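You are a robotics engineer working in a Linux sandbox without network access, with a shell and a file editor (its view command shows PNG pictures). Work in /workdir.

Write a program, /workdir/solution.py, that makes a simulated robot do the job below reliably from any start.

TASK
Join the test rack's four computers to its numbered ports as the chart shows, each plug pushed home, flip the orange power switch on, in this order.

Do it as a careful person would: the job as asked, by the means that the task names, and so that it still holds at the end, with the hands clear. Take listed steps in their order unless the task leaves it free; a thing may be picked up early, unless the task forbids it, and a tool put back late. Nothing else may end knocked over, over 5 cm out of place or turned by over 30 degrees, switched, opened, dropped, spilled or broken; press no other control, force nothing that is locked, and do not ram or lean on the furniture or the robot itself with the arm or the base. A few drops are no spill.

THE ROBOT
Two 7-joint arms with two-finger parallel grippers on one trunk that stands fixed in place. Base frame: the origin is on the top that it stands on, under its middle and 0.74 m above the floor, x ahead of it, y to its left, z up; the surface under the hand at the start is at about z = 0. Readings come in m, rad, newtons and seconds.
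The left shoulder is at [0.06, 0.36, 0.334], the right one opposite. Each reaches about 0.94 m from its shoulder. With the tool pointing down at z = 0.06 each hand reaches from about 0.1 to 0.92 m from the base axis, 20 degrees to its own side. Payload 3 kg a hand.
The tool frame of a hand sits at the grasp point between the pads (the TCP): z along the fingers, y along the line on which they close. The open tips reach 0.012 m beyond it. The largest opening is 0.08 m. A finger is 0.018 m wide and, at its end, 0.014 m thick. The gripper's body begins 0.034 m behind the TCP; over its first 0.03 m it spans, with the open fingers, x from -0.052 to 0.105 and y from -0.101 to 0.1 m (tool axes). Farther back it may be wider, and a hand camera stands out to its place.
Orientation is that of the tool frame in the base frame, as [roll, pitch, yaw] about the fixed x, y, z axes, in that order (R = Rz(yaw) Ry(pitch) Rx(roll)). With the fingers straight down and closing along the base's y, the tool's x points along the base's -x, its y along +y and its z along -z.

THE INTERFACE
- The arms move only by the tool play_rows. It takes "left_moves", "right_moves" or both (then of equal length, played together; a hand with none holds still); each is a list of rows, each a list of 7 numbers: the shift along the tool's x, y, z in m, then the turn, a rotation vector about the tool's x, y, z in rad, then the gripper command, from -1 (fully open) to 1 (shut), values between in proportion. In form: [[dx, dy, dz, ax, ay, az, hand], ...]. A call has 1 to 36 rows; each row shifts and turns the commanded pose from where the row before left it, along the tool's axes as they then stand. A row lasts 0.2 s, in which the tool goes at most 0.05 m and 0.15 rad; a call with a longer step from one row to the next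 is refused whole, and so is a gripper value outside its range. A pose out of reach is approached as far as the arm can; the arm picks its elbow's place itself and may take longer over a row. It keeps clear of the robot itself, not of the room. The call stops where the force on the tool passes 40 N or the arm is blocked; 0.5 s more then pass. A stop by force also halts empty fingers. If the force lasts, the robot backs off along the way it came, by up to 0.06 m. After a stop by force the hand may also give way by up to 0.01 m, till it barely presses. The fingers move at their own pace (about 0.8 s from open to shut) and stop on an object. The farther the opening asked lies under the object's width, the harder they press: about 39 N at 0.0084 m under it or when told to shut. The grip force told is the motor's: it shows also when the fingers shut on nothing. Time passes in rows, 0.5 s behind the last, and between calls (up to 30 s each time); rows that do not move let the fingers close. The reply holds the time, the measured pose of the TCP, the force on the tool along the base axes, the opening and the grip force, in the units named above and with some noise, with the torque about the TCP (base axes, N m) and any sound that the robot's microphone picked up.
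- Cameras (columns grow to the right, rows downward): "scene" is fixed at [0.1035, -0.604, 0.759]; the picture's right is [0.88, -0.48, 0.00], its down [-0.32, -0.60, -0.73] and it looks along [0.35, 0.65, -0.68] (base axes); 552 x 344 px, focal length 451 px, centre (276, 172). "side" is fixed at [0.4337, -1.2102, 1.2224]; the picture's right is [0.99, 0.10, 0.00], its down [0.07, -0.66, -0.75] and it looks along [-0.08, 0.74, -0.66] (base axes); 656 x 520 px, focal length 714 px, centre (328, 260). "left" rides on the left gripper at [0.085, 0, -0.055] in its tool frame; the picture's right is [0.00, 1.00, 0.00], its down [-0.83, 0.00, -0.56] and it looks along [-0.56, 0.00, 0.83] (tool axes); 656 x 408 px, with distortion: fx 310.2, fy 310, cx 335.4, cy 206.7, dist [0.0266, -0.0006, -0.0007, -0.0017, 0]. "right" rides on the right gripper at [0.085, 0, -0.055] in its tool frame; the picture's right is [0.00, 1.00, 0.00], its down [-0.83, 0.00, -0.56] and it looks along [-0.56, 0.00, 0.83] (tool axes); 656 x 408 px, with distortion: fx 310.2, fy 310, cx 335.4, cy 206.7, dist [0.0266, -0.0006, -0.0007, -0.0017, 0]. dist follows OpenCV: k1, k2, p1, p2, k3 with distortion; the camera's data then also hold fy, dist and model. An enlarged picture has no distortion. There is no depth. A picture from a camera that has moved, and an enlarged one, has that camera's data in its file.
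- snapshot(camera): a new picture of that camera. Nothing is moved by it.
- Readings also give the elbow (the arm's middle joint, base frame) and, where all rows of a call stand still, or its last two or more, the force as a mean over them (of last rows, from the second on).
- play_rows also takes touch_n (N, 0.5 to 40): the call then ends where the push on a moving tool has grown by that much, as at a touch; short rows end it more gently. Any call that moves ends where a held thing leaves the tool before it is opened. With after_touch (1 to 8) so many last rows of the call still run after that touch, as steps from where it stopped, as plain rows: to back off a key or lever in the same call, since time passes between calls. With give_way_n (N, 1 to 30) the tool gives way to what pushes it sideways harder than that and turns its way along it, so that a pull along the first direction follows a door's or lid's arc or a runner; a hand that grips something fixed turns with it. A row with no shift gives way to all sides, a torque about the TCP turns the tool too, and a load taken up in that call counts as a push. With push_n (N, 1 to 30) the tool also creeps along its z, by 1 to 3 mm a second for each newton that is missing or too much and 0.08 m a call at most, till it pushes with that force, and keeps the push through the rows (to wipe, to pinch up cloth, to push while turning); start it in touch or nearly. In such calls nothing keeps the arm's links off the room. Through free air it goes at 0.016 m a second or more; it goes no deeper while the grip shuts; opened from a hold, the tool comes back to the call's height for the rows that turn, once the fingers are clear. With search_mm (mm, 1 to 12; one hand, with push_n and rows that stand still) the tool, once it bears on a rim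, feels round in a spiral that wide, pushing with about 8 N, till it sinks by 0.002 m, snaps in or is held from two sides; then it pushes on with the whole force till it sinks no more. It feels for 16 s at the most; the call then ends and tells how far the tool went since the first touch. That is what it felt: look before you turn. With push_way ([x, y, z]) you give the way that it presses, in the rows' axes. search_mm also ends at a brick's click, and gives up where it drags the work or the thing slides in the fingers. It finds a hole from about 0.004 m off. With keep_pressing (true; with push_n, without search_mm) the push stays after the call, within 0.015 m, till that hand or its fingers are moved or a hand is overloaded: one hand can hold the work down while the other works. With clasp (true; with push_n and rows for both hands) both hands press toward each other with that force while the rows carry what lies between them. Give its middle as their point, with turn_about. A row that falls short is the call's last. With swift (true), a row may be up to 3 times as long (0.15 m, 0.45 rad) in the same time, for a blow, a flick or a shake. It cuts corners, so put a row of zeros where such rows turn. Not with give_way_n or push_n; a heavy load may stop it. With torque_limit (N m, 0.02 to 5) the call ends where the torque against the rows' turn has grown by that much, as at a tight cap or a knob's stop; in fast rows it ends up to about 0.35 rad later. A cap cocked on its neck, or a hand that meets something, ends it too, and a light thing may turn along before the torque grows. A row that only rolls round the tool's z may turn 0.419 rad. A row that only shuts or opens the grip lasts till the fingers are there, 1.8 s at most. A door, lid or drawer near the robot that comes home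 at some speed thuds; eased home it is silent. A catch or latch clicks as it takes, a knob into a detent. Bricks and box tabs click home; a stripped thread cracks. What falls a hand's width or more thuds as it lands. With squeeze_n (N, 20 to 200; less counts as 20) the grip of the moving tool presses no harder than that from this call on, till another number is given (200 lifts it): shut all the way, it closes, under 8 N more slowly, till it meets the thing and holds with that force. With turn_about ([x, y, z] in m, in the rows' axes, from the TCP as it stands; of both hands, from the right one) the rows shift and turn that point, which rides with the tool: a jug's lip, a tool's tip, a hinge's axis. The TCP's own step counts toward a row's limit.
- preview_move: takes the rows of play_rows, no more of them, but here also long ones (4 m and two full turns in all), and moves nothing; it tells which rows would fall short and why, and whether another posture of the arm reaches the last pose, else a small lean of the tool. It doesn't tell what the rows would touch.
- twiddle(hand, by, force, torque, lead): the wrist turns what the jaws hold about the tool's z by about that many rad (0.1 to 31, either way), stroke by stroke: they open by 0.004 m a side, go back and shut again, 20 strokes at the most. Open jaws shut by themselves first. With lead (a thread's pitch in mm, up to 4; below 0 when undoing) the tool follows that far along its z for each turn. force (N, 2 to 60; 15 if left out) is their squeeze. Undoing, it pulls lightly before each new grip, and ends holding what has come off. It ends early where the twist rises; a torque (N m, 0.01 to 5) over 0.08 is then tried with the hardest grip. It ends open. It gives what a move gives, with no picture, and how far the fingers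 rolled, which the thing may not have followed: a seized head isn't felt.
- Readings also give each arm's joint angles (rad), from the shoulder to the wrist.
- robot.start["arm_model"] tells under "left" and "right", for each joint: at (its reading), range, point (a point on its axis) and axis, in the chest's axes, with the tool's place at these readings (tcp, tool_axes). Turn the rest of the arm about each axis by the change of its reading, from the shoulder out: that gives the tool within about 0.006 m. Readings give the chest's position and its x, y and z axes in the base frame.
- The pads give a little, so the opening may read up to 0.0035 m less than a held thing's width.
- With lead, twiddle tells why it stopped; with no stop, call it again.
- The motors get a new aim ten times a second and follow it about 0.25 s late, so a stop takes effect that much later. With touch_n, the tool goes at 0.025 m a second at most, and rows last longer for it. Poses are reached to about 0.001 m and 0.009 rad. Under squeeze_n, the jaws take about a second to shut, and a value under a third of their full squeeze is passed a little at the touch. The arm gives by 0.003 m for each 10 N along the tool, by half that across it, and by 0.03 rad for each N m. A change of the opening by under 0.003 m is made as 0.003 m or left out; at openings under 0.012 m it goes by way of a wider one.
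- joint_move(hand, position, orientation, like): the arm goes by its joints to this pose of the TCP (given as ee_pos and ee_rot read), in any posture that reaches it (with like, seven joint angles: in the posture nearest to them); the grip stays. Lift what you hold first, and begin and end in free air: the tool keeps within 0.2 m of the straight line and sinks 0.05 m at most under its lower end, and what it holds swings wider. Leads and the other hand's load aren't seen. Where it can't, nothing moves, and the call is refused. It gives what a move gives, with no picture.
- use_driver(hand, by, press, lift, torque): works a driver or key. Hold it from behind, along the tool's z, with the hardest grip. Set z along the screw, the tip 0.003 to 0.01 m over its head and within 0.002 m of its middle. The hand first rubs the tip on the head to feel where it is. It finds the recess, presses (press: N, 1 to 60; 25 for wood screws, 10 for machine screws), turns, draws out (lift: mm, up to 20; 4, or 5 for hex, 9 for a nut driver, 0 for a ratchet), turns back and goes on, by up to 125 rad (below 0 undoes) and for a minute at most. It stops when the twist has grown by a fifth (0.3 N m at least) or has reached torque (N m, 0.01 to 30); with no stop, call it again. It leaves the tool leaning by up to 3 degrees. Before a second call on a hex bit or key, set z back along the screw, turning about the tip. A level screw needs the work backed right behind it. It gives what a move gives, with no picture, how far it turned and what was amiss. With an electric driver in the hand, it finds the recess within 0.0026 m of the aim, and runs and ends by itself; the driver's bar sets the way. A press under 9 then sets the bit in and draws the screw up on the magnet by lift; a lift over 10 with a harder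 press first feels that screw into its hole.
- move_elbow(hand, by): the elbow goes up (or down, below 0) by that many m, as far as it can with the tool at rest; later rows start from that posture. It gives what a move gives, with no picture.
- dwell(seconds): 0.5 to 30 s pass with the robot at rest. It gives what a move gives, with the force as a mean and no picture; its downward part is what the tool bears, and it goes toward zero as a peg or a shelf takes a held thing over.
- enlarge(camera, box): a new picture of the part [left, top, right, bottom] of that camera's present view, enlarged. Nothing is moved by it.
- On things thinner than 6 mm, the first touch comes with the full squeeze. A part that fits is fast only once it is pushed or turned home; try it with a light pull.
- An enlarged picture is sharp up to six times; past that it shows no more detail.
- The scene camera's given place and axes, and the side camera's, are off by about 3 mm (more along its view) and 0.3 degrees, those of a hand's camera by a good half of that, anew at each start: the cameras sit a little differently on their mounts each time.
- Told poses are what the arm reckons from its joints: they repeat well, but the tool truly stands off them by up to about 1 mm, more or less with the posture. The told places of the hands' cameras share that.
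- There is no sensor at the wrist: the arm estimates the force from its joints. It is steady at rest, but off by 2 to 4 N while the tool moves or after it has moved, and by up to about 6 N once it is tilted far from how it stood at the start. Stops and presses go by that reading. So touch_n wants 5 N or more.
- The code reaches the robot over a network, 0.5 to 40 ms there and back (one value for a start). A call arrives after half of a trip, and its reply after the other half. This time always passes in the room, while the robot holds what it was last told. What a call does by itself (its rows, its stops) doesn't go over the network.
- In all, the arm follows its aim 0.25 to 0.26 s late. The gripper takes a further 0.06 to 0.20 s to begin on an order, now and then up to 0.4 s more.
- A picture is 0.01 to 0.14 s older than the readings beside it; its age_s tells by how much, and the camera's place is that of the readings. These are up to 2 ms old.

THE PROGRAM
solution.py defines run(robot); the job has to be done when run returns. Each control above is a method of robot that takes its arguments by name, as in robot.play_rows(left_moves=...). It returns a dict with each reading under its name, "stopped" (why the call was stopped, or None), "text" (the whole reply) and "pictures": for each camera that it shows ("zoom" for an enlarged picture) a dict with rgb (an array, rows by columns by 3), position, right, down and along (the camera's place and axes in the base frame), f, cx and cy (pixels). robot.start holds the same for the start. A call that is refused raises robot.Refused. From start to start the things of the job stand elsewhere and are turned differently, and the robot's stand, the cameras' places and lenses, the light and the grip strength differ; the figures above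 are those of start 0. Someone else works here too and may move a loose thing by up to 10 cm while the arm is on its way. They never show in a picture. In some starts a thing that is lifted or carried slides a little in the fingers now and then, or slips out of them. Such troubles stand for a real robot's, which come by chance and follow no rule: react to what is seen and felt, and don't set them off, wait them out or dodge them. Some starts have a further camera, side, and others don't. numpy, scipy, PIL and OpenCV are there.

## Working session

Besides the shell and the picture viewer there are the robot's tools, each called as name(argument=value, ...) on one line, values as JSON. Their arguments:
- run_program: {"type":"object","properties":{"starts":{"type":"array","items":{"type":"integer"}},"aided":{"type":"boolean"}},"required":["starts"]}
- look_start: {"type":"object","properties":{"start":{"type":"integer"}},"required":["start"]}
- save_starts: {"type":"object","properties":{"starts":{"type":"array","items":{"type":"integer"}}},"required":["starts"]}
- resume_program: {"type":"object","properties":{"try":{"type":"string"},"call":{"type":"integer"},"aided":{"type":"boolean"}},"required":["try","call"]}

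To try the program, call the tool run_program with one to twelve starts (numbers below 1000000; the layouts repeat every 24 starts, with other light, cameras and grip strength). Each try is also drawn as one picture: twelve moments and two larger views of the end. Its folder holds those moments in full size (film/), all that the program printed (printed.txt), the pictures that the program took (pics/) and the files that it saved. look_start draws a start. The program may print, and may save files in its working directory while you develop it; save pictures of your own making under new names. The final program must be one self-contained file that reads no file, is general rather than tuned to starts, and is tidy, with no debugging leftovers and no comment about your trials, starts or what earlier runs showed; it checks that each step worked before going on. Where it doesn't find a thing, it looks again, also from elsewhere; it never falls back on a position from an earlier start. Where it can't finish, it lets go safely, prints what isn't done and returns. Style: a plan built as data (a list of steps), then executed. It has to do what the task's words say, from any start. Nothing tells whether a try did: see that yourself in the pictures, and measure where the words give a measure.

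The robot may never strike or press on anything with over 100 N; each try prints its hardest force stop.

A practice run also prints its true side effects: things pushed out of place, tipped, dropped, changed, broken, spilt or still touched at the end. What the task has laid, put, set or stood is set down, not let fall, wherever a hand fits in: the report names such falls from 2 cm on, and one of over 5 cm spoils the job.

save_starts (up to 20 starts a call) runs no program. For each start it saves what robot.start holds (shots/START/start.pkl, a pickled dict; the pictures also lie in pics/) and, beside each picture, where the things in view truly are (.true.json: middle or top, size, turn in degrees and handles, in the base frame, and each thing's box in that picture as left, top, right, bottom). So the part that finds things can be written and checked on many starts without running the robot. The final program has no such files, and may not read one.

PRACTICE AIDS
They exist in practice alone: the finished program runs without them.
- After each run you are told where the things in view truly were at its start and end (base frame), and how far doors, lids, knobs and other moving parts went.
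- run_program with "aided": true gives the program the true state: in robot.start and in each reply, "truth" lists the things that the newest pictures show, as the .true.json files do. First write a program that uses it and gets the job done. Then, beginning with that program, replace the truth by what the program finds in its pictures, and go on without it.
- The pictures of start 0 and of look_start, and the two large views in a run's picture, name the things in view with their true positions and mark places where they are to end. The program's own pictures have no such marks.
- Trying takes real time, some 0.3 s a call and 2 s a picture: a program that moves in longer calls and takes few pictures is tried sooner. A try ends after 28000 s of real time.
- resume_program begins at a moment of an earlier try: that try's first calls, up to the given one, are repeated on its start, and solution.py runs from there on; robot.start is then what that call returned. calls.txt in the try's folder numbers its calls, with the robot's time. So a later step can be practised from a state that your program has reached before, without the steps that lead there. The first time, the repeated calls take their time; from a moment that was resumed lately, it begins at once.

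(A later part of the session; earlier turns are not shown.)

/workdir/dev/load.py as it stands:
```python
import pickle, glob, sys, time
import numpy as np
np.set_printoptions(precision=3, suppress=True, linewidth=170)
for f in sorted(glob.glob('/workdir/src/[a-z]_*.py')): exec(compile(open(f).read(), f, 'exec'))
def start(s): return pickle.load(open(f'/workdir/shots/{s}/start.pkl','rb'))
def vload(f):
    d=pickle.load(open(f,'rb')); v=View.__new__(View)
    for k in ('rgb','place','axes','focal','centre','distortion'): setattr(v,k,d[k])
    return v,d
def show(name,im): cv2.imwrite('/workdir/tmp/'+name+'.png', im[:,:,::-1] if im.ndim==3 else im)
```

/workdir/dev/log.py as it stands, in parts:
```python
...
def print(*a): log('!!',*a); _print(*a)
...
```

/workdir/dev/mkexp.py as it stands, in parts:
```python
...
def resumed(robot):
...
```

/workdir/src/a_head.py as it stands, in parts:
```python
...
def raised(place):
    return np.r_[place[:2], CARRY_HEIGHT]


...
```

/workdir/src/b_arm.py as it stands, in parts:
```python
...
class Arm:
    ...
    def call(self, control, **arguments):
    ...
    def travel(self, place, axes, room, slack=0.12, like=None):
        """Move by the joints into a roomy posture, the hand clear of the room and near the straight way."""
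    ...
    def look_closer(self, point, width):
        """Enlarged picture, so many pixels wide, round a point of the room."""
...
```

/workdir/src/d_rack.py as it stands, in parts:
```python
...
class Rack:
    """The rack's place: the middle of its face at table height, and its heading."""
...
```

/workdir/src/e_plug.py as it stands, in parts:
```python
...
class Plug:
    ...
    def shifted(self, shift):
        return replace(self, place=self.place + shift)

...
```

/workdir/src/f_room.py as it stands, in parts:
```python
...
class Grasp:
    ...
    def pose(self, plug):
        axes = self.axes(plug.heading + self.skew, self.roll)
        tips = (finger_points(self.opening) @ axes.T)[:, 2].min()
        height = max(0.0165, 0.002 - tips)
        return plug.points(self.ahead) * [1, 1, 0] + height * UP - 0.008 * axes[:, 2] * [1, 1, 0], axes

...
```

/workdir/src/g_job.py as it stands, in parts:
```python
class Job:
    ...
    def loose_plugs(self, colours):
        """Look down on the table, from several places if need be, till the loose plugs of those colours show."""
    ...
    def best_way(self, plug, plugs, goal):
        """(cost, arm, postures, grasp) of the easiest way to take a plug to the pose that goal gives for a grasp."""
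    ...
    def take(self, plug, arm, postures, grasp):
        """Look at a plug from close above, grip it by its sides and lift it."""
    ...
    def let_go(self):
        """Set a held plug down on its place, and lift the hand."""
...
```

```bash
cd /workdir && cat src/d_rack.py dev/log.py dev/vm.py dev/sum.py dev/lg.sh
```

```text
def colour_maps(rgb):
    """For each lead's colour, how surely each pixel has it (0 to 1)."""
    image = cv2.GaussianBlur(rgb.astype(np.float32), (0, 0), 0.6)
    some = image[::4, ::4].reshape(-1, 3) + 1
    grey = some[(some.min(1) > 0.7 * some.max(1)) & (some.max(1) > 30)]
    if len(grey):
        image /= np.median(grey / grey.mean(1, keepdims=True), axis=0)
    hue, saturation, value = cv2.split(cv2.cvtColor(image, cv2.COLOR_RGB2HSV))
    maps = {}
    for name, own in LEAD_HUES.items():
        vivid = saturation * value / (value + 12) * np.clip((22 - abs((hue - own + 180) % 360 - 180)) / 6, 0, 1)
        full = np.maximum(cv2.dilate(vivid, np.ones((7, 7), np.uint8)), 0.45)
        maps[name] = np.clip((vivid / full - 0.33) / 0.45, 0, 1)
    return maps


def paleness(rgb):
    return np.sqrt(rgb.min(2).astype(np.float32))


def frame_pattern(sideways, scale):
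    """How jack frames at these places look on the rack's face, at so many m a pixel."""
    size = np.array([2 * max(abs(sideways)) + 0.025, 0.019]) // scale
    across, down = [(np.arange(4 * n) - (4 * n - 1) / 2) * scale / 4 for n in size]
    across, down = abs(across[:, None] + sideways).min(1), abs(down)[:, None]
    frames = [(across < half[0]) & (down < half[1]) for half in (FRAME_OUTER, FRAME_INNER)]
    pattern = (frames[0] & ~frames[1]).astype(np.float32)
    return cv2.GaussianBlur(cv2.resize(pattern, size.astype(int), interpolation=cv2.INTER_AREA), (0, 0), 0.8)


class Rack:
    """The rack's place: the middle of its face at table height, and its heading."""

    def __init__(self, origin, heading):
        self.origin, self.heading = origin, heading
        self.axes = turn([0, 0, heading])
        self.inward, self.left = self.axes.T[:2]

    def point(self, depth, sideways, height):
        return self.origin + np.stack(np.broadcast_arrays(depth, sideways, height), -1) @ self.axes.T

    def local(self, points):
        """Depth behind the face (below 0 in front of it), distance to the left, height."""
        return (points - self.origin) @ self.axes

    def jack(self, number):
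        return self.point(0, JACK_SIDEWAYS[number], JACK_HEIGHT)

    def match(self, view, image, middle, pattern, scale, reach):
        """Score and place of the pattern on the face, within reach (across, up) of a point."""
        margin = (np.array(reach) / scale).astype(int)
        face = view.flatten(image, middle, -self.left, -UP, pattern.shape[::-1] + 2 * margin, scale)
        score, where = best_match(cv2.matchTemplate(face, pattern, cv2.TM_CCOEFF_NORMED))
        if where is None:
            return 0.0, middle
        across, down = (where - margin) * scale
        return score, middle - across * self.left - down * UP

    def spot_jacks(self, view):
        """The pixel of each jack that shows near its expected place."""
        pale, pattern = paleness(view.rgb), frame_pattern(np.zeros(1), 2.5e-4)
        matches = {number: self.match(view, pale, self.jack(number), pattern, 2.5e-4, (0.008, 0.008))
                   for number in range(len(JACK_SIDEWAYS)) if view.shows(self.jack(number), 20)}
        return {number: view.pixels(place) for number, (score, place) in matches.items() if score > 0.55}

    def loop_area(self, jacks):
        """Points of the table over which a lead hangs once it joins these two jacks."""
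        middle, half = JACK_SIDEWAYS[list(jacks)].mean(), np.ptp(JACK_SIDEWAYS[list(jacks)]) / 2 + 0.02
        angle, share = np.reshape(np.meshgrid(np.linspace(0, np.pi, 41), np.linspace(0, 1, 9)), (2, -1))
        return self.point(-LOOP_REACH * np.sin(angle), middle + share * half * np.cos(angle), 0)


def find_rack(view):
    """Search the picture for the row of ten jacks."""
    pale, pattern, found = paleness(view.rgb), frame_pattern(JACK_SIDEWAYS, 0.0015), []
    for heading, distance in product(np.linspace(-0.15, 0.15, 11), np.arange(0.1, 0.36, 0.004)):
        rack = Rack(view.place * [1, 1, 0] + distance * level(heading), heading)
        score, middle = rack.match(view, pale, rack.point(0, 0, JACK_HEIGHT), pattern, 0.0015, (0.2, 0.004))
        found.append((score, Rack(middle * [1, 1, 0], heading)))
    score, rack = max(found, key=lambda item: item[0])
    return rack if score > 0.4 and len(rack.spot_jacks(view)) >= 6 else None


def fit_rack(rack, camera, shots):
    """Fit the rack's place and the camera's to the jacks seen from several poses of the tool."""
    def placed(unknowns):
        return Rack(np.r_[unknowns[:2], 0], unknowns[2])

    def misses(unknowns):
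        return [camera.view(*pose).pixels(placed(unknowns).jack(number)) - pixel
                for pose, seen in shots for number, pixel in seen.items()]

    return placed(camera.adjust(misses, [*rack.origin[:2], rack.heading]))


def glyph(patch):
    """The pale sign nearest the middle of a dark patch, cropped and scaled for comparison."""
    rows, columns = patch.shape
    core = patch[rows // 4:-rows // 4, columns // 4:-columns // 4]
    dark, light = np.percentile(core, [10, 95])
    _, labels, boxes, middles = cv2.connectedComponentsWithStats((patch > (dark + light) / 2).astype(np.uint8))
    signs = [n for n, (left, top, width, height, _) in enumerate(boxes)
             if n and height > rows / 5 and min(left, top, columns - left - width, rows - top - height) > 0]
    if not signs:
        raise Trouble("a label cannot be read")
    sign = min(signs, key=lambda n: np.hypot(*(middles[n] - [columns / 2, rows / 2])))
    left, top, width, height, _ = boxes[sign]
    shape = (labels[top:top + height, left:left + width] == sign).astype(np.float32)
    shape = cv2.GaussianBlur(cv2.resize(shape, (24, 32), interpolation=cv2.INTER_AREA), (0, 0), 1.2).ravel()
    shape -= shape.mean()
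    return shape / (np.linalg.norm(shape) + 1e-6)


def rack_label(view, rack, number):
    middle = rack.point(0, JACK_SIDEWAYS[number], LABEL_HEIGHT)
    return glyph(view.flatten(paleness(view.rgb), middle, -rack.left, -UP, (104, 104), 2.5e-4))


def chart_lines(view, rack):
    """Pixels of the left and right end of each coloured line on the chart, the top one first."""
    lines = {}
    for name, colour in colour_maps(view.rgb).items():
        count, labels, boxes, _ = cv2.connectedComponentsWithStats((colour > 0.5).astype(np.uint8))
        for part in sorted(range(1, count), key=lambda n: -boxes[n, 4])[:4]:
            pixels = np.argwhere(labels == part)[:, ::-1].astype(float)
            middle = pixels.mean(0)
            along, across = np.linalg.eigh(np.cov(pixels.T, bias=True))[1].T[::-1]
            spread = (pixels - middle) @ along
            ends = [middle + end * along for end in (spread.min(), spread.max())]
            if np.ptp(spread) > max(60, 40 * np.std((pixels - middle) @ across)):
                lines[name] = sorted(ends, key=lambda end: -view.ray(end) @ rack.left)
                break
    if len(lines) < len(LEAD_HUES):
        raise Trouble("the chart's lines are not all in view")
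    return dict(sorted(lines.items(), key=lambda line: -view.ray(np.mean(line[1], 0))[2]))


def read_chart(view, rack, labels):
    """For each lead's colour, the jacks (computer, port) whose labels stand at its line's ends."""
    lines = chart_lines(view, rack)
    corners = np.array([[end, row] for row in range(len(lines)) for end in (0, 1)], float)
    ends = np.reshape(list(lines.values()), (-1, 2))
    mapping = cv2.findHomography(corners, ends)[0]
    if mapping is None or abs(cv2.perspectiveTransform(corners[None], mapping)[0] - ends).max() > 6:
        raise Trouble("a part of the chart is hidden")
    tile = np.stack(np.meshgrid(np.linspace(-0.12, 0.12, 96), np.linspace(-0.45, 0.45, 96)), -1)
    pale = paleness(view.rgb)
    columns = [np.array([glyph(sample(pale, cv2.perspectiveTransform(tile + [across, row], mapping)))
                         for row in range(len(lines))]) @ np.transpose(labels) for across in (-0.115, 1.115)]
    columns.sort(key=lambda likeness: -likeness[:, COMPUTER_JACKS].max(1).sum())
    chosen = []
    for likeness, jacks in zip(columns, (COMPUTER_JACKS, PORT_JACKS)):
        rows, best = linear_sum_assignment(likeness[:, jacks], maximize=True)
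        if likeness[:, jacks][rows, best].min() < 0.75:
            raise Trouble("the chart's signs are not clear")
        chosen.append([jacks[n] for n in best])
    return dict(zip(lines, zip(*chosen)))




# ---- development wrapper ----
import pickle, builtins, traceback
_LOG=open('log.txt','w'); _N=[0]; _print=builtins.print
def log(*a): _print(*a,file=_LOG,flush=True)
def print(*a): log('!!',*a); _print(*a)
def _truth(arm):
    T=arm.readings.get('truth') or []
    return ' '.join('%s(%.0f,%.0f,%.0f|%s,%s)'%(t['name'][0],*np.array(t['centre'])*1e3,'%.0f'%np.degrees(wrapped(np.radians((t['yaw'] or 0)+90))),t['tilt']) for t in sorted(T,key=lambda t:(t['name'],-t['centre'][0])) if 'plug' in t['name'])
_call=Arm.call
def call(self,control,**kw):
    try: r=_call(self,control,**kw)
    except Trouble as e: log('  REFUSED',self.side[0],e,np.round(kw.get('position',0),3),np.round(kw.get('like',0),2)); raise
    if control not in('snapshot','enlarge','preview_move'):
        ex=[l for l in r['text'].split('\n') if not l.startswith(('left_','right_','time','chest','left joints','right joints','stops so far','stopped'))]
        st=r['stopped'] or ''
        st='TOUCH' if 'as much as was asked' in st else st[:110] and 'STOP '+st[:110]
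        log(f"  {r['time']:.0f} {self.side[0]} {control[:5]}",' '.join('%.1f'%v for v in self.place*1e3),'F',' '.join('%.0f'%v for v in self.force),'w%.1f'%(self.opening*1e3),
              np.round(self.joints,1).tolist() if control=='joint_move' else '',st,*[e[:200] for e in ex])
    return r
Arm.call=call
def _keep(fn,tag):
    def f(self,*a,**k):
        view=fn(self,*a,**k); import sys; name=f'v{_N[0]:03d}_{sys._getframe(1).f_code.co_name}'; _N[0]+=1
        pickle.dump({'rgb':view.rgb,'place':view.place,'axes':view.axes,'focal':view.focal,'centre':view.centre,'distortion':view.distortion,
                 'side':self.side,'tcp':self.place,'tool':self.axes,'opening':self.opening,'truth':self.readings.get('truth'),'args':a,
                 'rack':_JOB and _JOB[0].rack and (_JOB[0].rack.origin,_JOB[0].rack.heading),'seated':_JOB and dict(_JOB[0].seated),'change':self.camera.change},open(name+'.pkl','wb'))
        log('  PIC',name,_truth(self)); return view
    return f
Arm.look=_keep(Arm.look,''); Arm.look_closer=_keep(Arm.look_closer,'')
_JOB=[]
def _fmt(x):
    if isinstance(x,Plug): return '%s(%.0f,%.0f|%.0f|%.2f)'%(x.colour[0],*x.place[:2]*1e3,np.degrees(x.heading),x.score)
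    if isinstance(x,Grasp): return 'G(sk%.1f t%.2f r%.2f a%.0f o%.0f%s)'%(x.skew,x.tilt,x.roll,x.ahead*1e3,x.opening*1e3,' REV'*x.camera_ahead)
    if isinstance(x,Arm): return x.side
    if isinstance(x,Stroke): return 'S(%.1f %s->%s top%d)'%(x.cost,(x.first[0]*1e3).round(),(x.last[0]*1e3).round(),x.on_top)
    if isinstance(x,Rack): return 'Rack(%.1f,%.1f,%.4f)'%(*x.origin[:2]*1e3,x.heading)
    if isinstance(x,(list,tuple)): return '['+' '.join(map(_fmt,x))+']'
    if isinstance(x,np.ndarray): return ('rot'+str(Rotation.from_matrix(x).as_rotvec().round(3)) if x.shape==(3,3) else str(x.round(4)) if x.size<=3 else '.')
    if isinstance(x,float): return '%.4f'%x
    return str(x)[:60] if isinstance(x,(str,int,dict,type(None))) else '.'
def _trace(owner,name,args=True,result=True):
    fn=getattr(owner,name) if owner else globals()[name]
    def f(*a,**k):
        if owner is Job and not _JOB: _JOB.append(a[0])
        if args: log('>',name,*[_fmt(x)[:90] for x in a[1:] if not (isinstance(x,list) and x and isinstance(x[0],Plug))])
        r=fn(*a,**k)
        if result: log('<',name,_fmt(r))
        return r
    f.__name__=name
    setattr(owner,name,f) if owner else globals().__setitem__(name,f)
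for _n in 'get_ready locate_rack read_wiring make_room shift draw_back plug_in take insert let_go switch_on check_plugs'.split():
    if hasattr(Job,_n): _trace(Job,_n,True,False)
for _n in 'loose_plugs spot_switch carry'.split():
    if hasattr(Job,_n): _trace(Job,_n,False,True)
for _n in 'held_plug find_rack fit_rack read_chart'.split(): _trace(None,_n,False,True)
_trace(Sight,'standing_out',False,True)
_run=run
def run(robot):
    try: _run(robot)
    except Exception: print(traceback.format_exc())
    if _JOB: log('END',_JOB[0].seated); _print('END',len(_JOB[0].seated),'seated, t=%.0f'%_JOB[0].arm.readings['time'])
import sys
exec(open('/workdir/dev/load.py').read())
out=sys.argv[1]; cols=int(sys.argv[2]); ims=[]
for f in sys.argv[3:]:
    v,d=vload(f); im=cv2.resize(v.rgb,(656,408)).copy(); cv2.putText(im,f.split('/')[-2][3:]+' '+f.split('/')[-1][:-4],(5,18),0,0.55,(255,255,255),1); ims.append(im)
while len(ims)%cols: ims.append(ims[0]*0)
show(out,np.vstack([np.hstack(ims[i:i+cols]) for i in range(0,len(ims),cols)]))
"""one-line-per-action summary of run logs"""
import sys,re
for f in sys.argv[1:]:
    out=[]; push=0
    for l in open(f+'/log.txt'):
        l=l.rstrip()
        if l.startswith('> draw_back'): out.append('[%s]'%('^' if 'top1' in l else 's'))
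        elif l.startswith('> take'):
            m=re.search(r'take (\w)\S+ (\w+) .*G\(sk(\S+) t(\S+) r(\S+) a(\S+) o\d+( REV)?',l)
            out.append(m[1]+'L'*(m[2]=='left')+'r'*bool(m[7])+(':sk'+m[3])*(float(m[3])!=0)+(':t'+m[4])*(float(m[4])>.1)+':roll'*(float(m[5])!=0)+(':a'+m[6])*(m[6]!='-3'))
        elif l.startswith('< carry True'): out[-1]='('+out[-1]+')'
        elif l.startswith('PIC',2): pic=l.split()[1][:4]
        elif l.startswith('< held_plug'):
            m=re.search(r'rot\[\s*(\S+)\s+(\S+)',l); out[-1]+='@none' if not m else ('@%.2f'%-float(m[2]))*(abs(float(m[2]))>.035)
        elif l.startswith('> insert'): push=0
        elif l.startswith('!!'): out.append('\n   !!%s %s\n  '%(pic,l[3:100]))
        elif l.startswith('END'): out.append('END%d'%l.count(':'))
        elif 'REFUSED' in l: out.append('REFUSED')
        elif re.match(r'  \d+ [rl] ',l):
            if 'since the first touch' in l: push+=1
            if 'heard' in l: out.append('<%s%s>'%(l.split('heard:')[1].strip()[:20].replace('snap','ok'),push if push>1 else ''))
            if 'STOP' in l and 'first touch' not in l and 'sank' not in l: out.append('\n   STOP@%s %s\n  '%(pic,l[:150]))
    print(f.split('/')[-1],' '.join(out))
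#!/bin/bash
# compact log: no move lines unless they stop
grep -v -E '^  [0-9]+ [rl] (play_|joint)' "$1" | grep -v -E 'PIC v[0-9]+_(locate|read)' | sed -E 's/,90\)/)/g; s/,6\|/|/g' | cut -c1-${2:-200}
```

```bash
cd /workdir && ls runs/019_start0; cat runs/019_start0/log.txt | cut -c1-220; python dev/vm.py m 2 runs/019_start0/v*.pkl
```

```text
calls.txt
film
film.png
log.txt
pics
printed.txt
solution.py
v000_loose_plugs.pkl
v001_run.pkl
v002_run.pkl
v003_loose_plugs.pkl
v004_run.pkl
  411 r dwell 295.1 131.9 73.7 F 2 -2 -0 w19.1  
  417 r joint 314.6 64.7 269.8 F 3 -2 -1 w19.1 [0.3, 0.1, 0.6, 2.1, 0.3, 1.2, 0.8] 
  418 r play_ 314.6 64.7 269.7 F 3 -2 -1 w80.0  
  PIC v000_loose_plugs b(404,-81,48|0,89) b(269,22,6|72,90) g(404,-151,49|0,88) g(184,-13,6|89,90) r(404,281,48|0,90) r(167,137,6|-101,90) y(404,211,48|0,89) y(296,131,7|-138,90)
< loose_plugs [y(296,131|-101|0.90) b(270,21|72|0.96) g(186,-14|89|0.93) r(167,136|-101|0.95)]
  420 r joint 363.3 120.7 94.6 F 1 -3 7 w80.0 [0.6, 0.7, 0.2, 1.8, 0.6, 1.3, 0.6] 
  PIC v001_run b(404,-81,48|0,89) b(269,22,6|72,90) g(404,-151,49|0,88) g(184,-13,6|89,90) r(404,281,48|0,90) r(167,137,6|-101,90) y(404,211,48|0,89) y(296,131,7|-138,90)
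  422 r joint 261.1 140.0 110.0 F 2 -3 -0 w80.0 [1.5, 0.4, -0.3, 2.3, -0.0, 0.5, 1.4] 
  PIC v002_run b(404,-81,48|0,89) b(269,22,6|72,90) g(404,-151,49|0,88) g(184,-13,6|89,90) r(404,281,48|0,90) r(167,137,6|-101,90) y(404,211,48|0,89) y(296,131,7|-138,90)
> draw_back S(0.0 [315. 127.  24.]->[296. 131.  24.] top0) .
  424 r play_ 260.8 140.0 110.0 F 2 -4 0 w0.0  
  425 r joint 295.0 131.1 73.7 F -1 -1 2 w0.0 [1.4, 0.4, -0.2, 2.2, 0.0, 0.4, 1.4] 
  426 r play_ 315.1 126.9 38.6 F -0 -3 1 w0.0  
  428 r play_ 314.8 127.1 24.1 F 2 -2 2 w0.0  
  429 r play_ 296.4 130.2 24.2 F 1 -2 0 w0.0  
  430 r play_ 300.2 129.4 27.8 F 0 0 0 w0.0  
  431 r play_ 299.9 130.1 73.9 F 2 -1 -2 w0.0  
  434 r joint 314.7 65.1 270.0 F 2 -1 -1 w0.0 [0.2, 0.1, 0.7, 2.1, 0.3, 1.2, 0.8] 
  436 r play_ 314.8 65.2 270.1 F 2 -1 -1 w80.0  
  PIC v003_loose_plugs b(404,-81,48|0,89) b(269,22,6|72,90) g(404,-151,49|0,88) g(184,-13,6|89,90) r(404,281,48|0,90) r(167,137,6|-101,90) y(404,211,48|0,89) y(283,133,7|-162,90)
< loose_plugs [y(283,133|-107|0.89) b(270,22|72|0.96) g(186,-13|89|0.92) r(168,136|-100|0.95)]
  PIC v004_run b(404,-81,48|0,89) b(269,22,6|72,90) g(404,-151,49|0,88) g(184,-13,6|89,90) r(404,281,48|0,90) r(167,137,6|-101,90) y(404,211,48|0,89) y(283,133,7|-162,90)
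```

View /workdir/tmp/m.png

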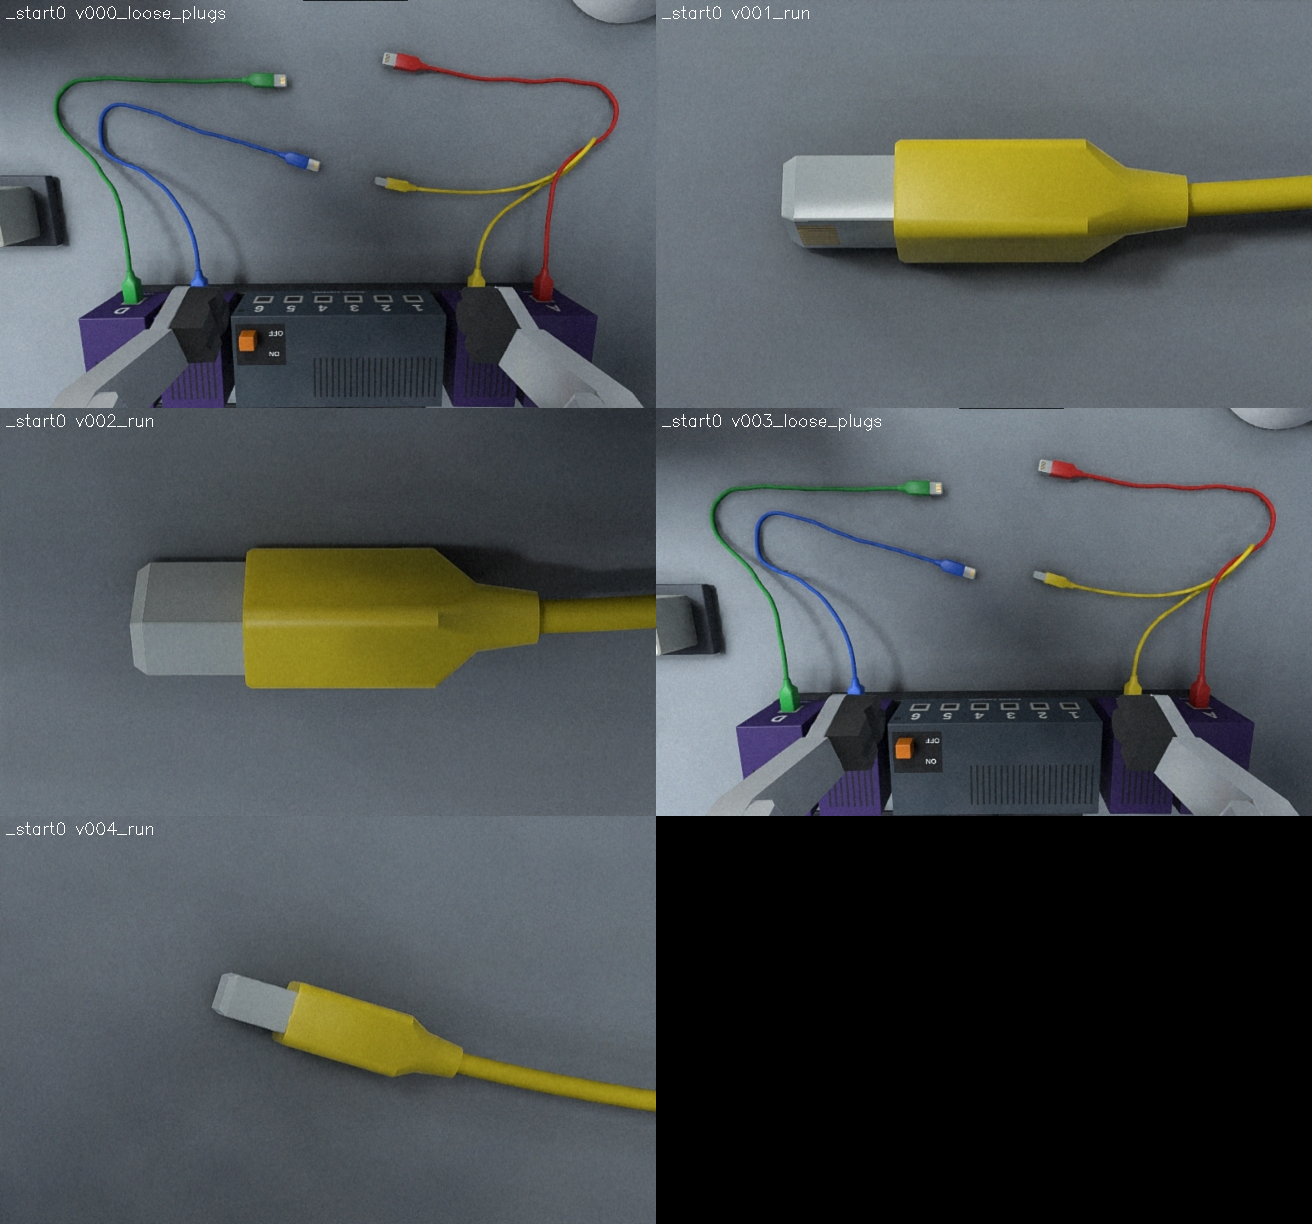

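```bash
cd /workdir && cat > dev/e15.py <<'E'
def run(robot):
    job=resumed(robot); arm=job.arm; job.rack=rack=Rack(np.array([0.4145,0.065,0]),0.0)
    job.seated={1:'yellow',8:'blue',9:'green',0:'red'}
    job.wiring={'yellow':(1,2),'blue':(8,7),'green':(9,4),'red':(0,6)}
    def find():
        ps=job.loose_plugs(['yellow']); return [p for p in ps if p.colour=='yellow'][0],ps
    for far,back in (((0.225,0.07),(0.225,0.07)),((0.22,-0.10),(0.225,0.07))):
        p,ps=find()
        arm.look_closer(p.place,110)
        cost,*way=job.best_way(p,ps,lambda g:g.pose(p.shifted(np.r_[far,0.006]-p.place)))
        try: job.take(p,*way)
        except Trouble as e: print(e)
        else:
            print('flat now'); job.let_go(); break
        a=job.arm
        pl,ax=job.set_down_at
        a.travel(raised(pl+np.r_[far,0.006]-p.place),ax,job.room,slack=0.015)
        job.arms[0].call('snapshot',camera='scene')
        job.set_down_at=pl+(np.r_[back,0.006]-p.place)*[1,1,0],ax
        job.let_go()
    p,ps=find(); arm.look_closer(p.place,110)
E
python dev/mkexp.py dev/e15.py 0
```

```text
(no output)
```

resume_program(try="018_start0", call=272, aided=true)

```text
start 0: the program ran to its end; ended at 484 s after 47 calls; force stops 0; side effects: none; picture: runs/020_start0/film.png
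truly, at the start (base frame, m): red patch lead middle [0.223, 0.264, 0.003]; red plug middle [0.197, 0.14, 0.006], turned 176.0 degrees; red plug middle [0.24, 0.135, 0.006], turned 179.0 degrees; yellow patch lead middle [0.282, 0.273, 0.004]; yellow plug middle [0.336, 0.154, 0.006], turned -146.0 degrees; yellow plug middle [0.37, 0.183, 0.006], turned -150.0 degrees; green patch lead middle [0.185, -0.142, 0.003]; green plug middle [0.184, -0.013, 0.006], turned -9.0 degrees; green plug middle [0.227, -0.021, 0.006], turned -9.0 degrees; blue patch lead middle [0.27, -0.153, 0.003]; blue plug middle [0.297, -0.027, 0.006], turned -22.0 degrees; blue plug middle [0.338, -0.044, 0.006], turned -22.0 degrees; orange power switch middle [0.436, -0.021, 0.089], slid to 0.0 (shut 0.0, open 0.016); patch chart middle [0.644, -0.033, 0.187], turned -91.0 degrees; air station hood middle [0.325, -0.32, 0.032], turned -90.0 degrees; scrap tray middle [0.44, -0.412, 0.011], turned -90.0 degrees
truly, at the end (base frame, m): red patch lead middle [0.249, 0.189, 0.03]; red plug middle [0.165, 0.014, 0.007], turned 4.0 degrees; red plug middle [0.404, 0.281, 0.048], turned -90.0 degrees; yellow patch lead middle [0.267, 0.192, 0.032]; yellow plug middle [0.226, 0.044, 0.008], turned -22.0 degrees; yellow plug middle [0.404, 0.211, 0.048], turned -90.0 degrees; green patch lead middle [0.238, -0.163, 0.014]; green plug middle [0.184, -0.013, 0.006], turned -1.0 degrees; green plug middle [0.404, -0.151, 0.049], turned -90.0 degrees; blue patch lead middle [0.267, -0.115, 0.014]; blue plug middle [0.269, 0.022, 0.006], turned -18.0 degrees; blue plug middle [0.404, -0.081, 0.048], turned -90.0 degrees; orange power switch middle [0.436, -0.021, 0.089], slid to 0.0 (shut 0.0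, open 0.016); patch chart middle [0.644, -0.033, 0.187], turned -91.0 degrees
truly, parts that move: orange power switch slides from 0 (shut) to 16 (open) mm: 0 at the start, 0 to 0 on the way, 0 at the end
the yellow plug is not held by its sides
the yellow plug is not held by its sides
```

```bash
cd /workdir && dev/lg.sh runs/020_start0/log.txt 220; python dev/vm.py m 2 runs/020_start0/v*{loose_plugs,run}.pkl
```

```text
  411 r dwell 295.1 131.9 73.7 F 2 -2 -0 w19.1  
  PIC v000_loose_plugs b(404,-81,48|0,89) b(269,22|72) g(404,-151,49|0,88) g(184,-13|89) r(404,281,48|0) r(167,137|-101) y(404,211,48|0,89) y(296,131,7|-138)
< loose_plugs [y(296,131|-100|0.89) b(270,21|72|0.96) g(186,-14|89|0.92) r(167,136|-101|0.96)]
  PIC v001_run b(404,-81,48|0,89) b(269,22|72) g(404,-151,49|0,88) g(184,-13|89) r(404,281,48|0) r(167,137|-101) y(404,211,48|0,89) y(296,131,7|-138)
> take y(296,131|-100|0.89) right [. .] G(sk0.0 t0.05 r0.00 a-3 o25)
  PIC v002_take b(404,-81,48|0,89) b(269,22|72) g(404,-151,49|0,88) g(184,-13|89) r(404,281,48|0) r(167,137|-101) y(404,211,48|0,89) y(296,131,7|-138)
!! the yellow plug is not held by its sides
> let_go
  PIC v003_loose_plugs b(404,-81,48|0,89) b(269,22|72) g(404,-151,49|0,88) g(184,-13|89) r(404,281,48|0) r(163,103|-100) y(404,211,48|0) y(235,102,9|69)
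< loose_plugs [b(270,22|72|0.97) y(236,101|-110|0.97) g(186,-13|90|0.93) r(163,101|-101|0.95)]
  PIC v004_run b(404,-81,48|0,89) b(269,22|72) g(404,-151,49|0,88) g(184,-13|89) r(404,281,48|0) r(163,103|-100) y(404,211,48|0) y(235,102,9|69)
> take y(236,101|-110|0.97) right [. .] G(sk0.0 t0.25 r0.00 a-3 o25)
  PIC v005_take b(404,-81,48|0,89) b(269,22|72) g(404,-151,49|0,88) g(184,-13|89) r(404,281,48|0) r(163,103|-100) y(404,211,48|0) y(235,102,9|69)
!! the yellow plug is not held by its sides
> let_go
  PIC v006_loose_plugs b(404,-81,48|0,89) b(269,22|72) g(404,-151,49|0,88) g(184,-13|89) r(404,281,48|0) r(165,14,7|94) y(404,211,48|0) y(226,44,8|68)
< loose_plugs [b(270,21|72|0.97) y(227,43|-111|0.99) g(186,-14|90|0.93) r(165,12|-107|0.87)]
  PIC v007_run b(404,-81,48|0,89) b(269,22|72) g(404,-151,49|0,88) g(184,-13|89) r(404,281,48|0) r(165,14,7|94) y(404,211,48|0) y(226,44,8|68)
```

View /workdir/tmp/m.png

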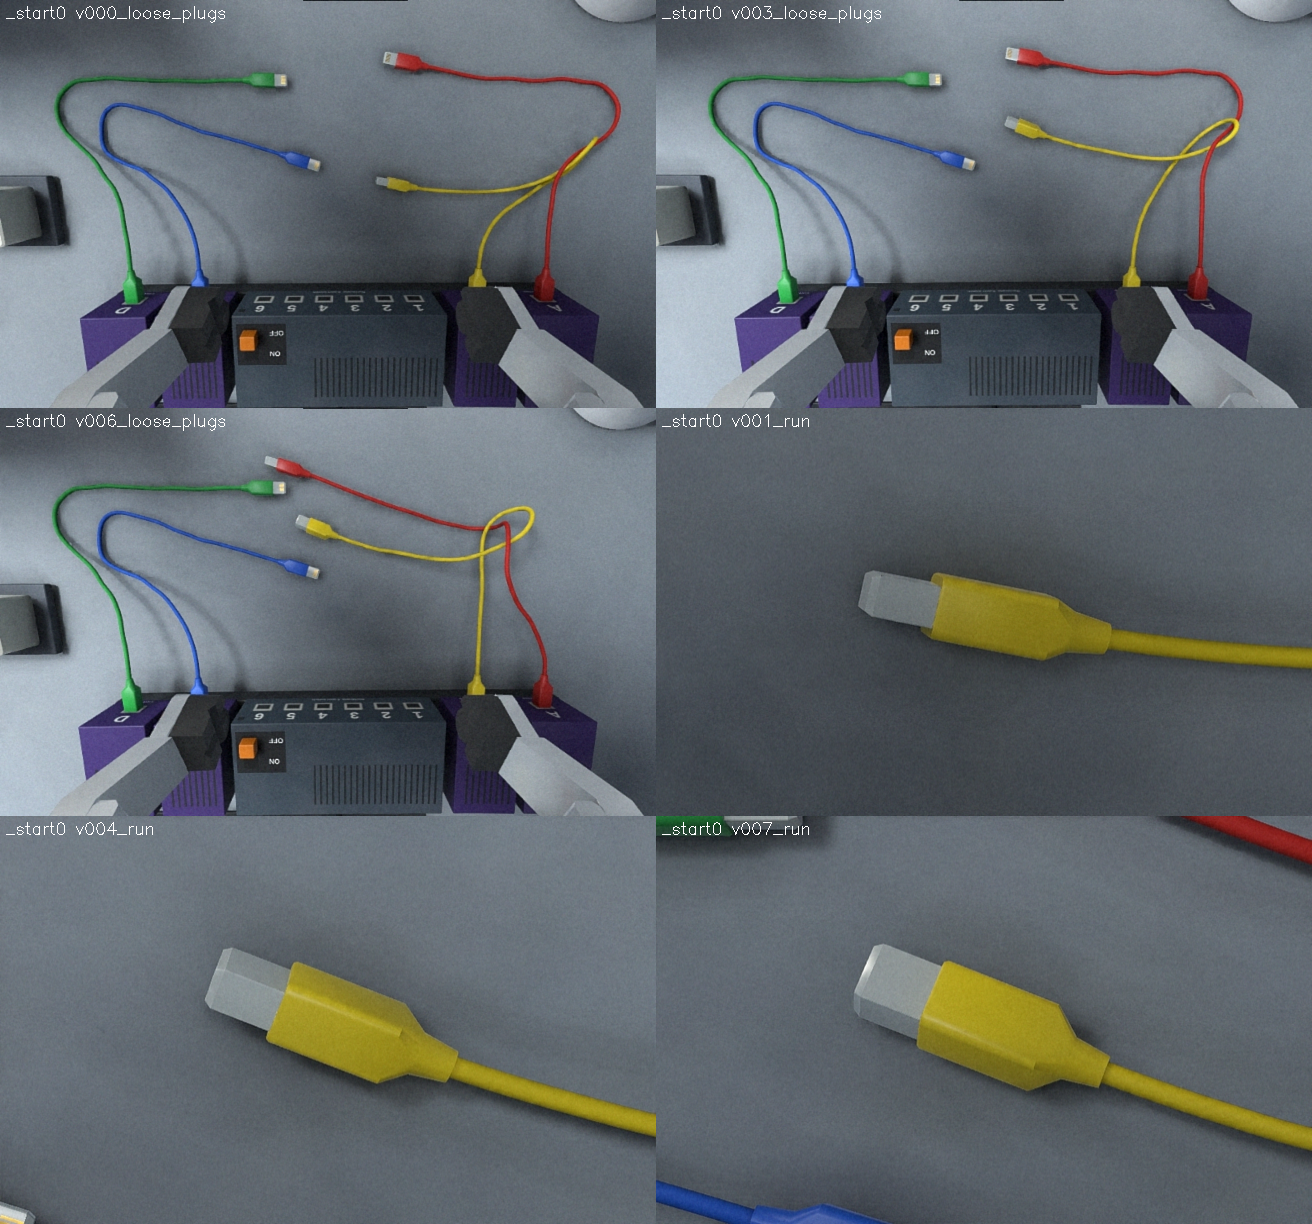

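```bash
cd /workdir && python dev/sum.py runs/018_*; ls runs/018_start0/v*loose_plugs.pkl | wc -l; python dev/vm.py m 3 $(ls runs/018_start0/v*loose_plugs.pkl | head -15)
```

```text
018_start0 [s] (y:t0.25) (y:t0.25) [^] (b) [s] (y:t0.25:roll) yr@0.04 <ok> b <ok> g <ok> rr:sk0.2:a-7 <ok> (r) yr 
   !!v035 plug the yellow lead into its port: the yellow plug is not held by its sides
   yr 
   !!v037 plug the yellow lead into its port: the yellow plug is not held by its sides
   y 
   !!v039 plug the yellow lead into its port: the yellow plug is not held by its sides
   
   !!v039 Not done: plug the yellow lead into its port; plug the blue lead into its port; plug the green le
   END4
018_start17 [s] (b) (b) [s] (y:t0.25:roll) [s] yr <ok> b <ok> (b) [s] gLr:t0.25@0.05 <ok2> rr:sk-0.2:a1 <ok> yr <ok> (gL:t0.25) (gL:t0.25) b <ok> (r:t0.25) g REFUSED REFUSED REFUSED 
   !!v045 plug the green lead into its port: the arm finds no way to that pose
   g REFUSED REFUSED REFUSED 
   !!v046 plug the green lead into its port: the arm finds no way to that pose
   (g:sk0.2:roll) g:roll <ok2> rr <ok> <click> END8
018_start4 (b) [s] (b) [s] g (REFUSED) [^] (r) [s] (y) [s] yr <ok> b <ok> g <ok2> rr@0.04 <ok> (r:sk0.4:roll) yr@0.05 <ok> b <ok> g:roll <ok2> rr:roll <ok> <click> END8
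018_start6 [s] (y) [^] (b) [s] yr:t0.25@0.04 <ok2> b <ok> g REFUSED REFUSED <ok> rr <ok2> yr <ok> (gL) b <ok> gLr <ok> rr <ok2> <click3> END8
16
```

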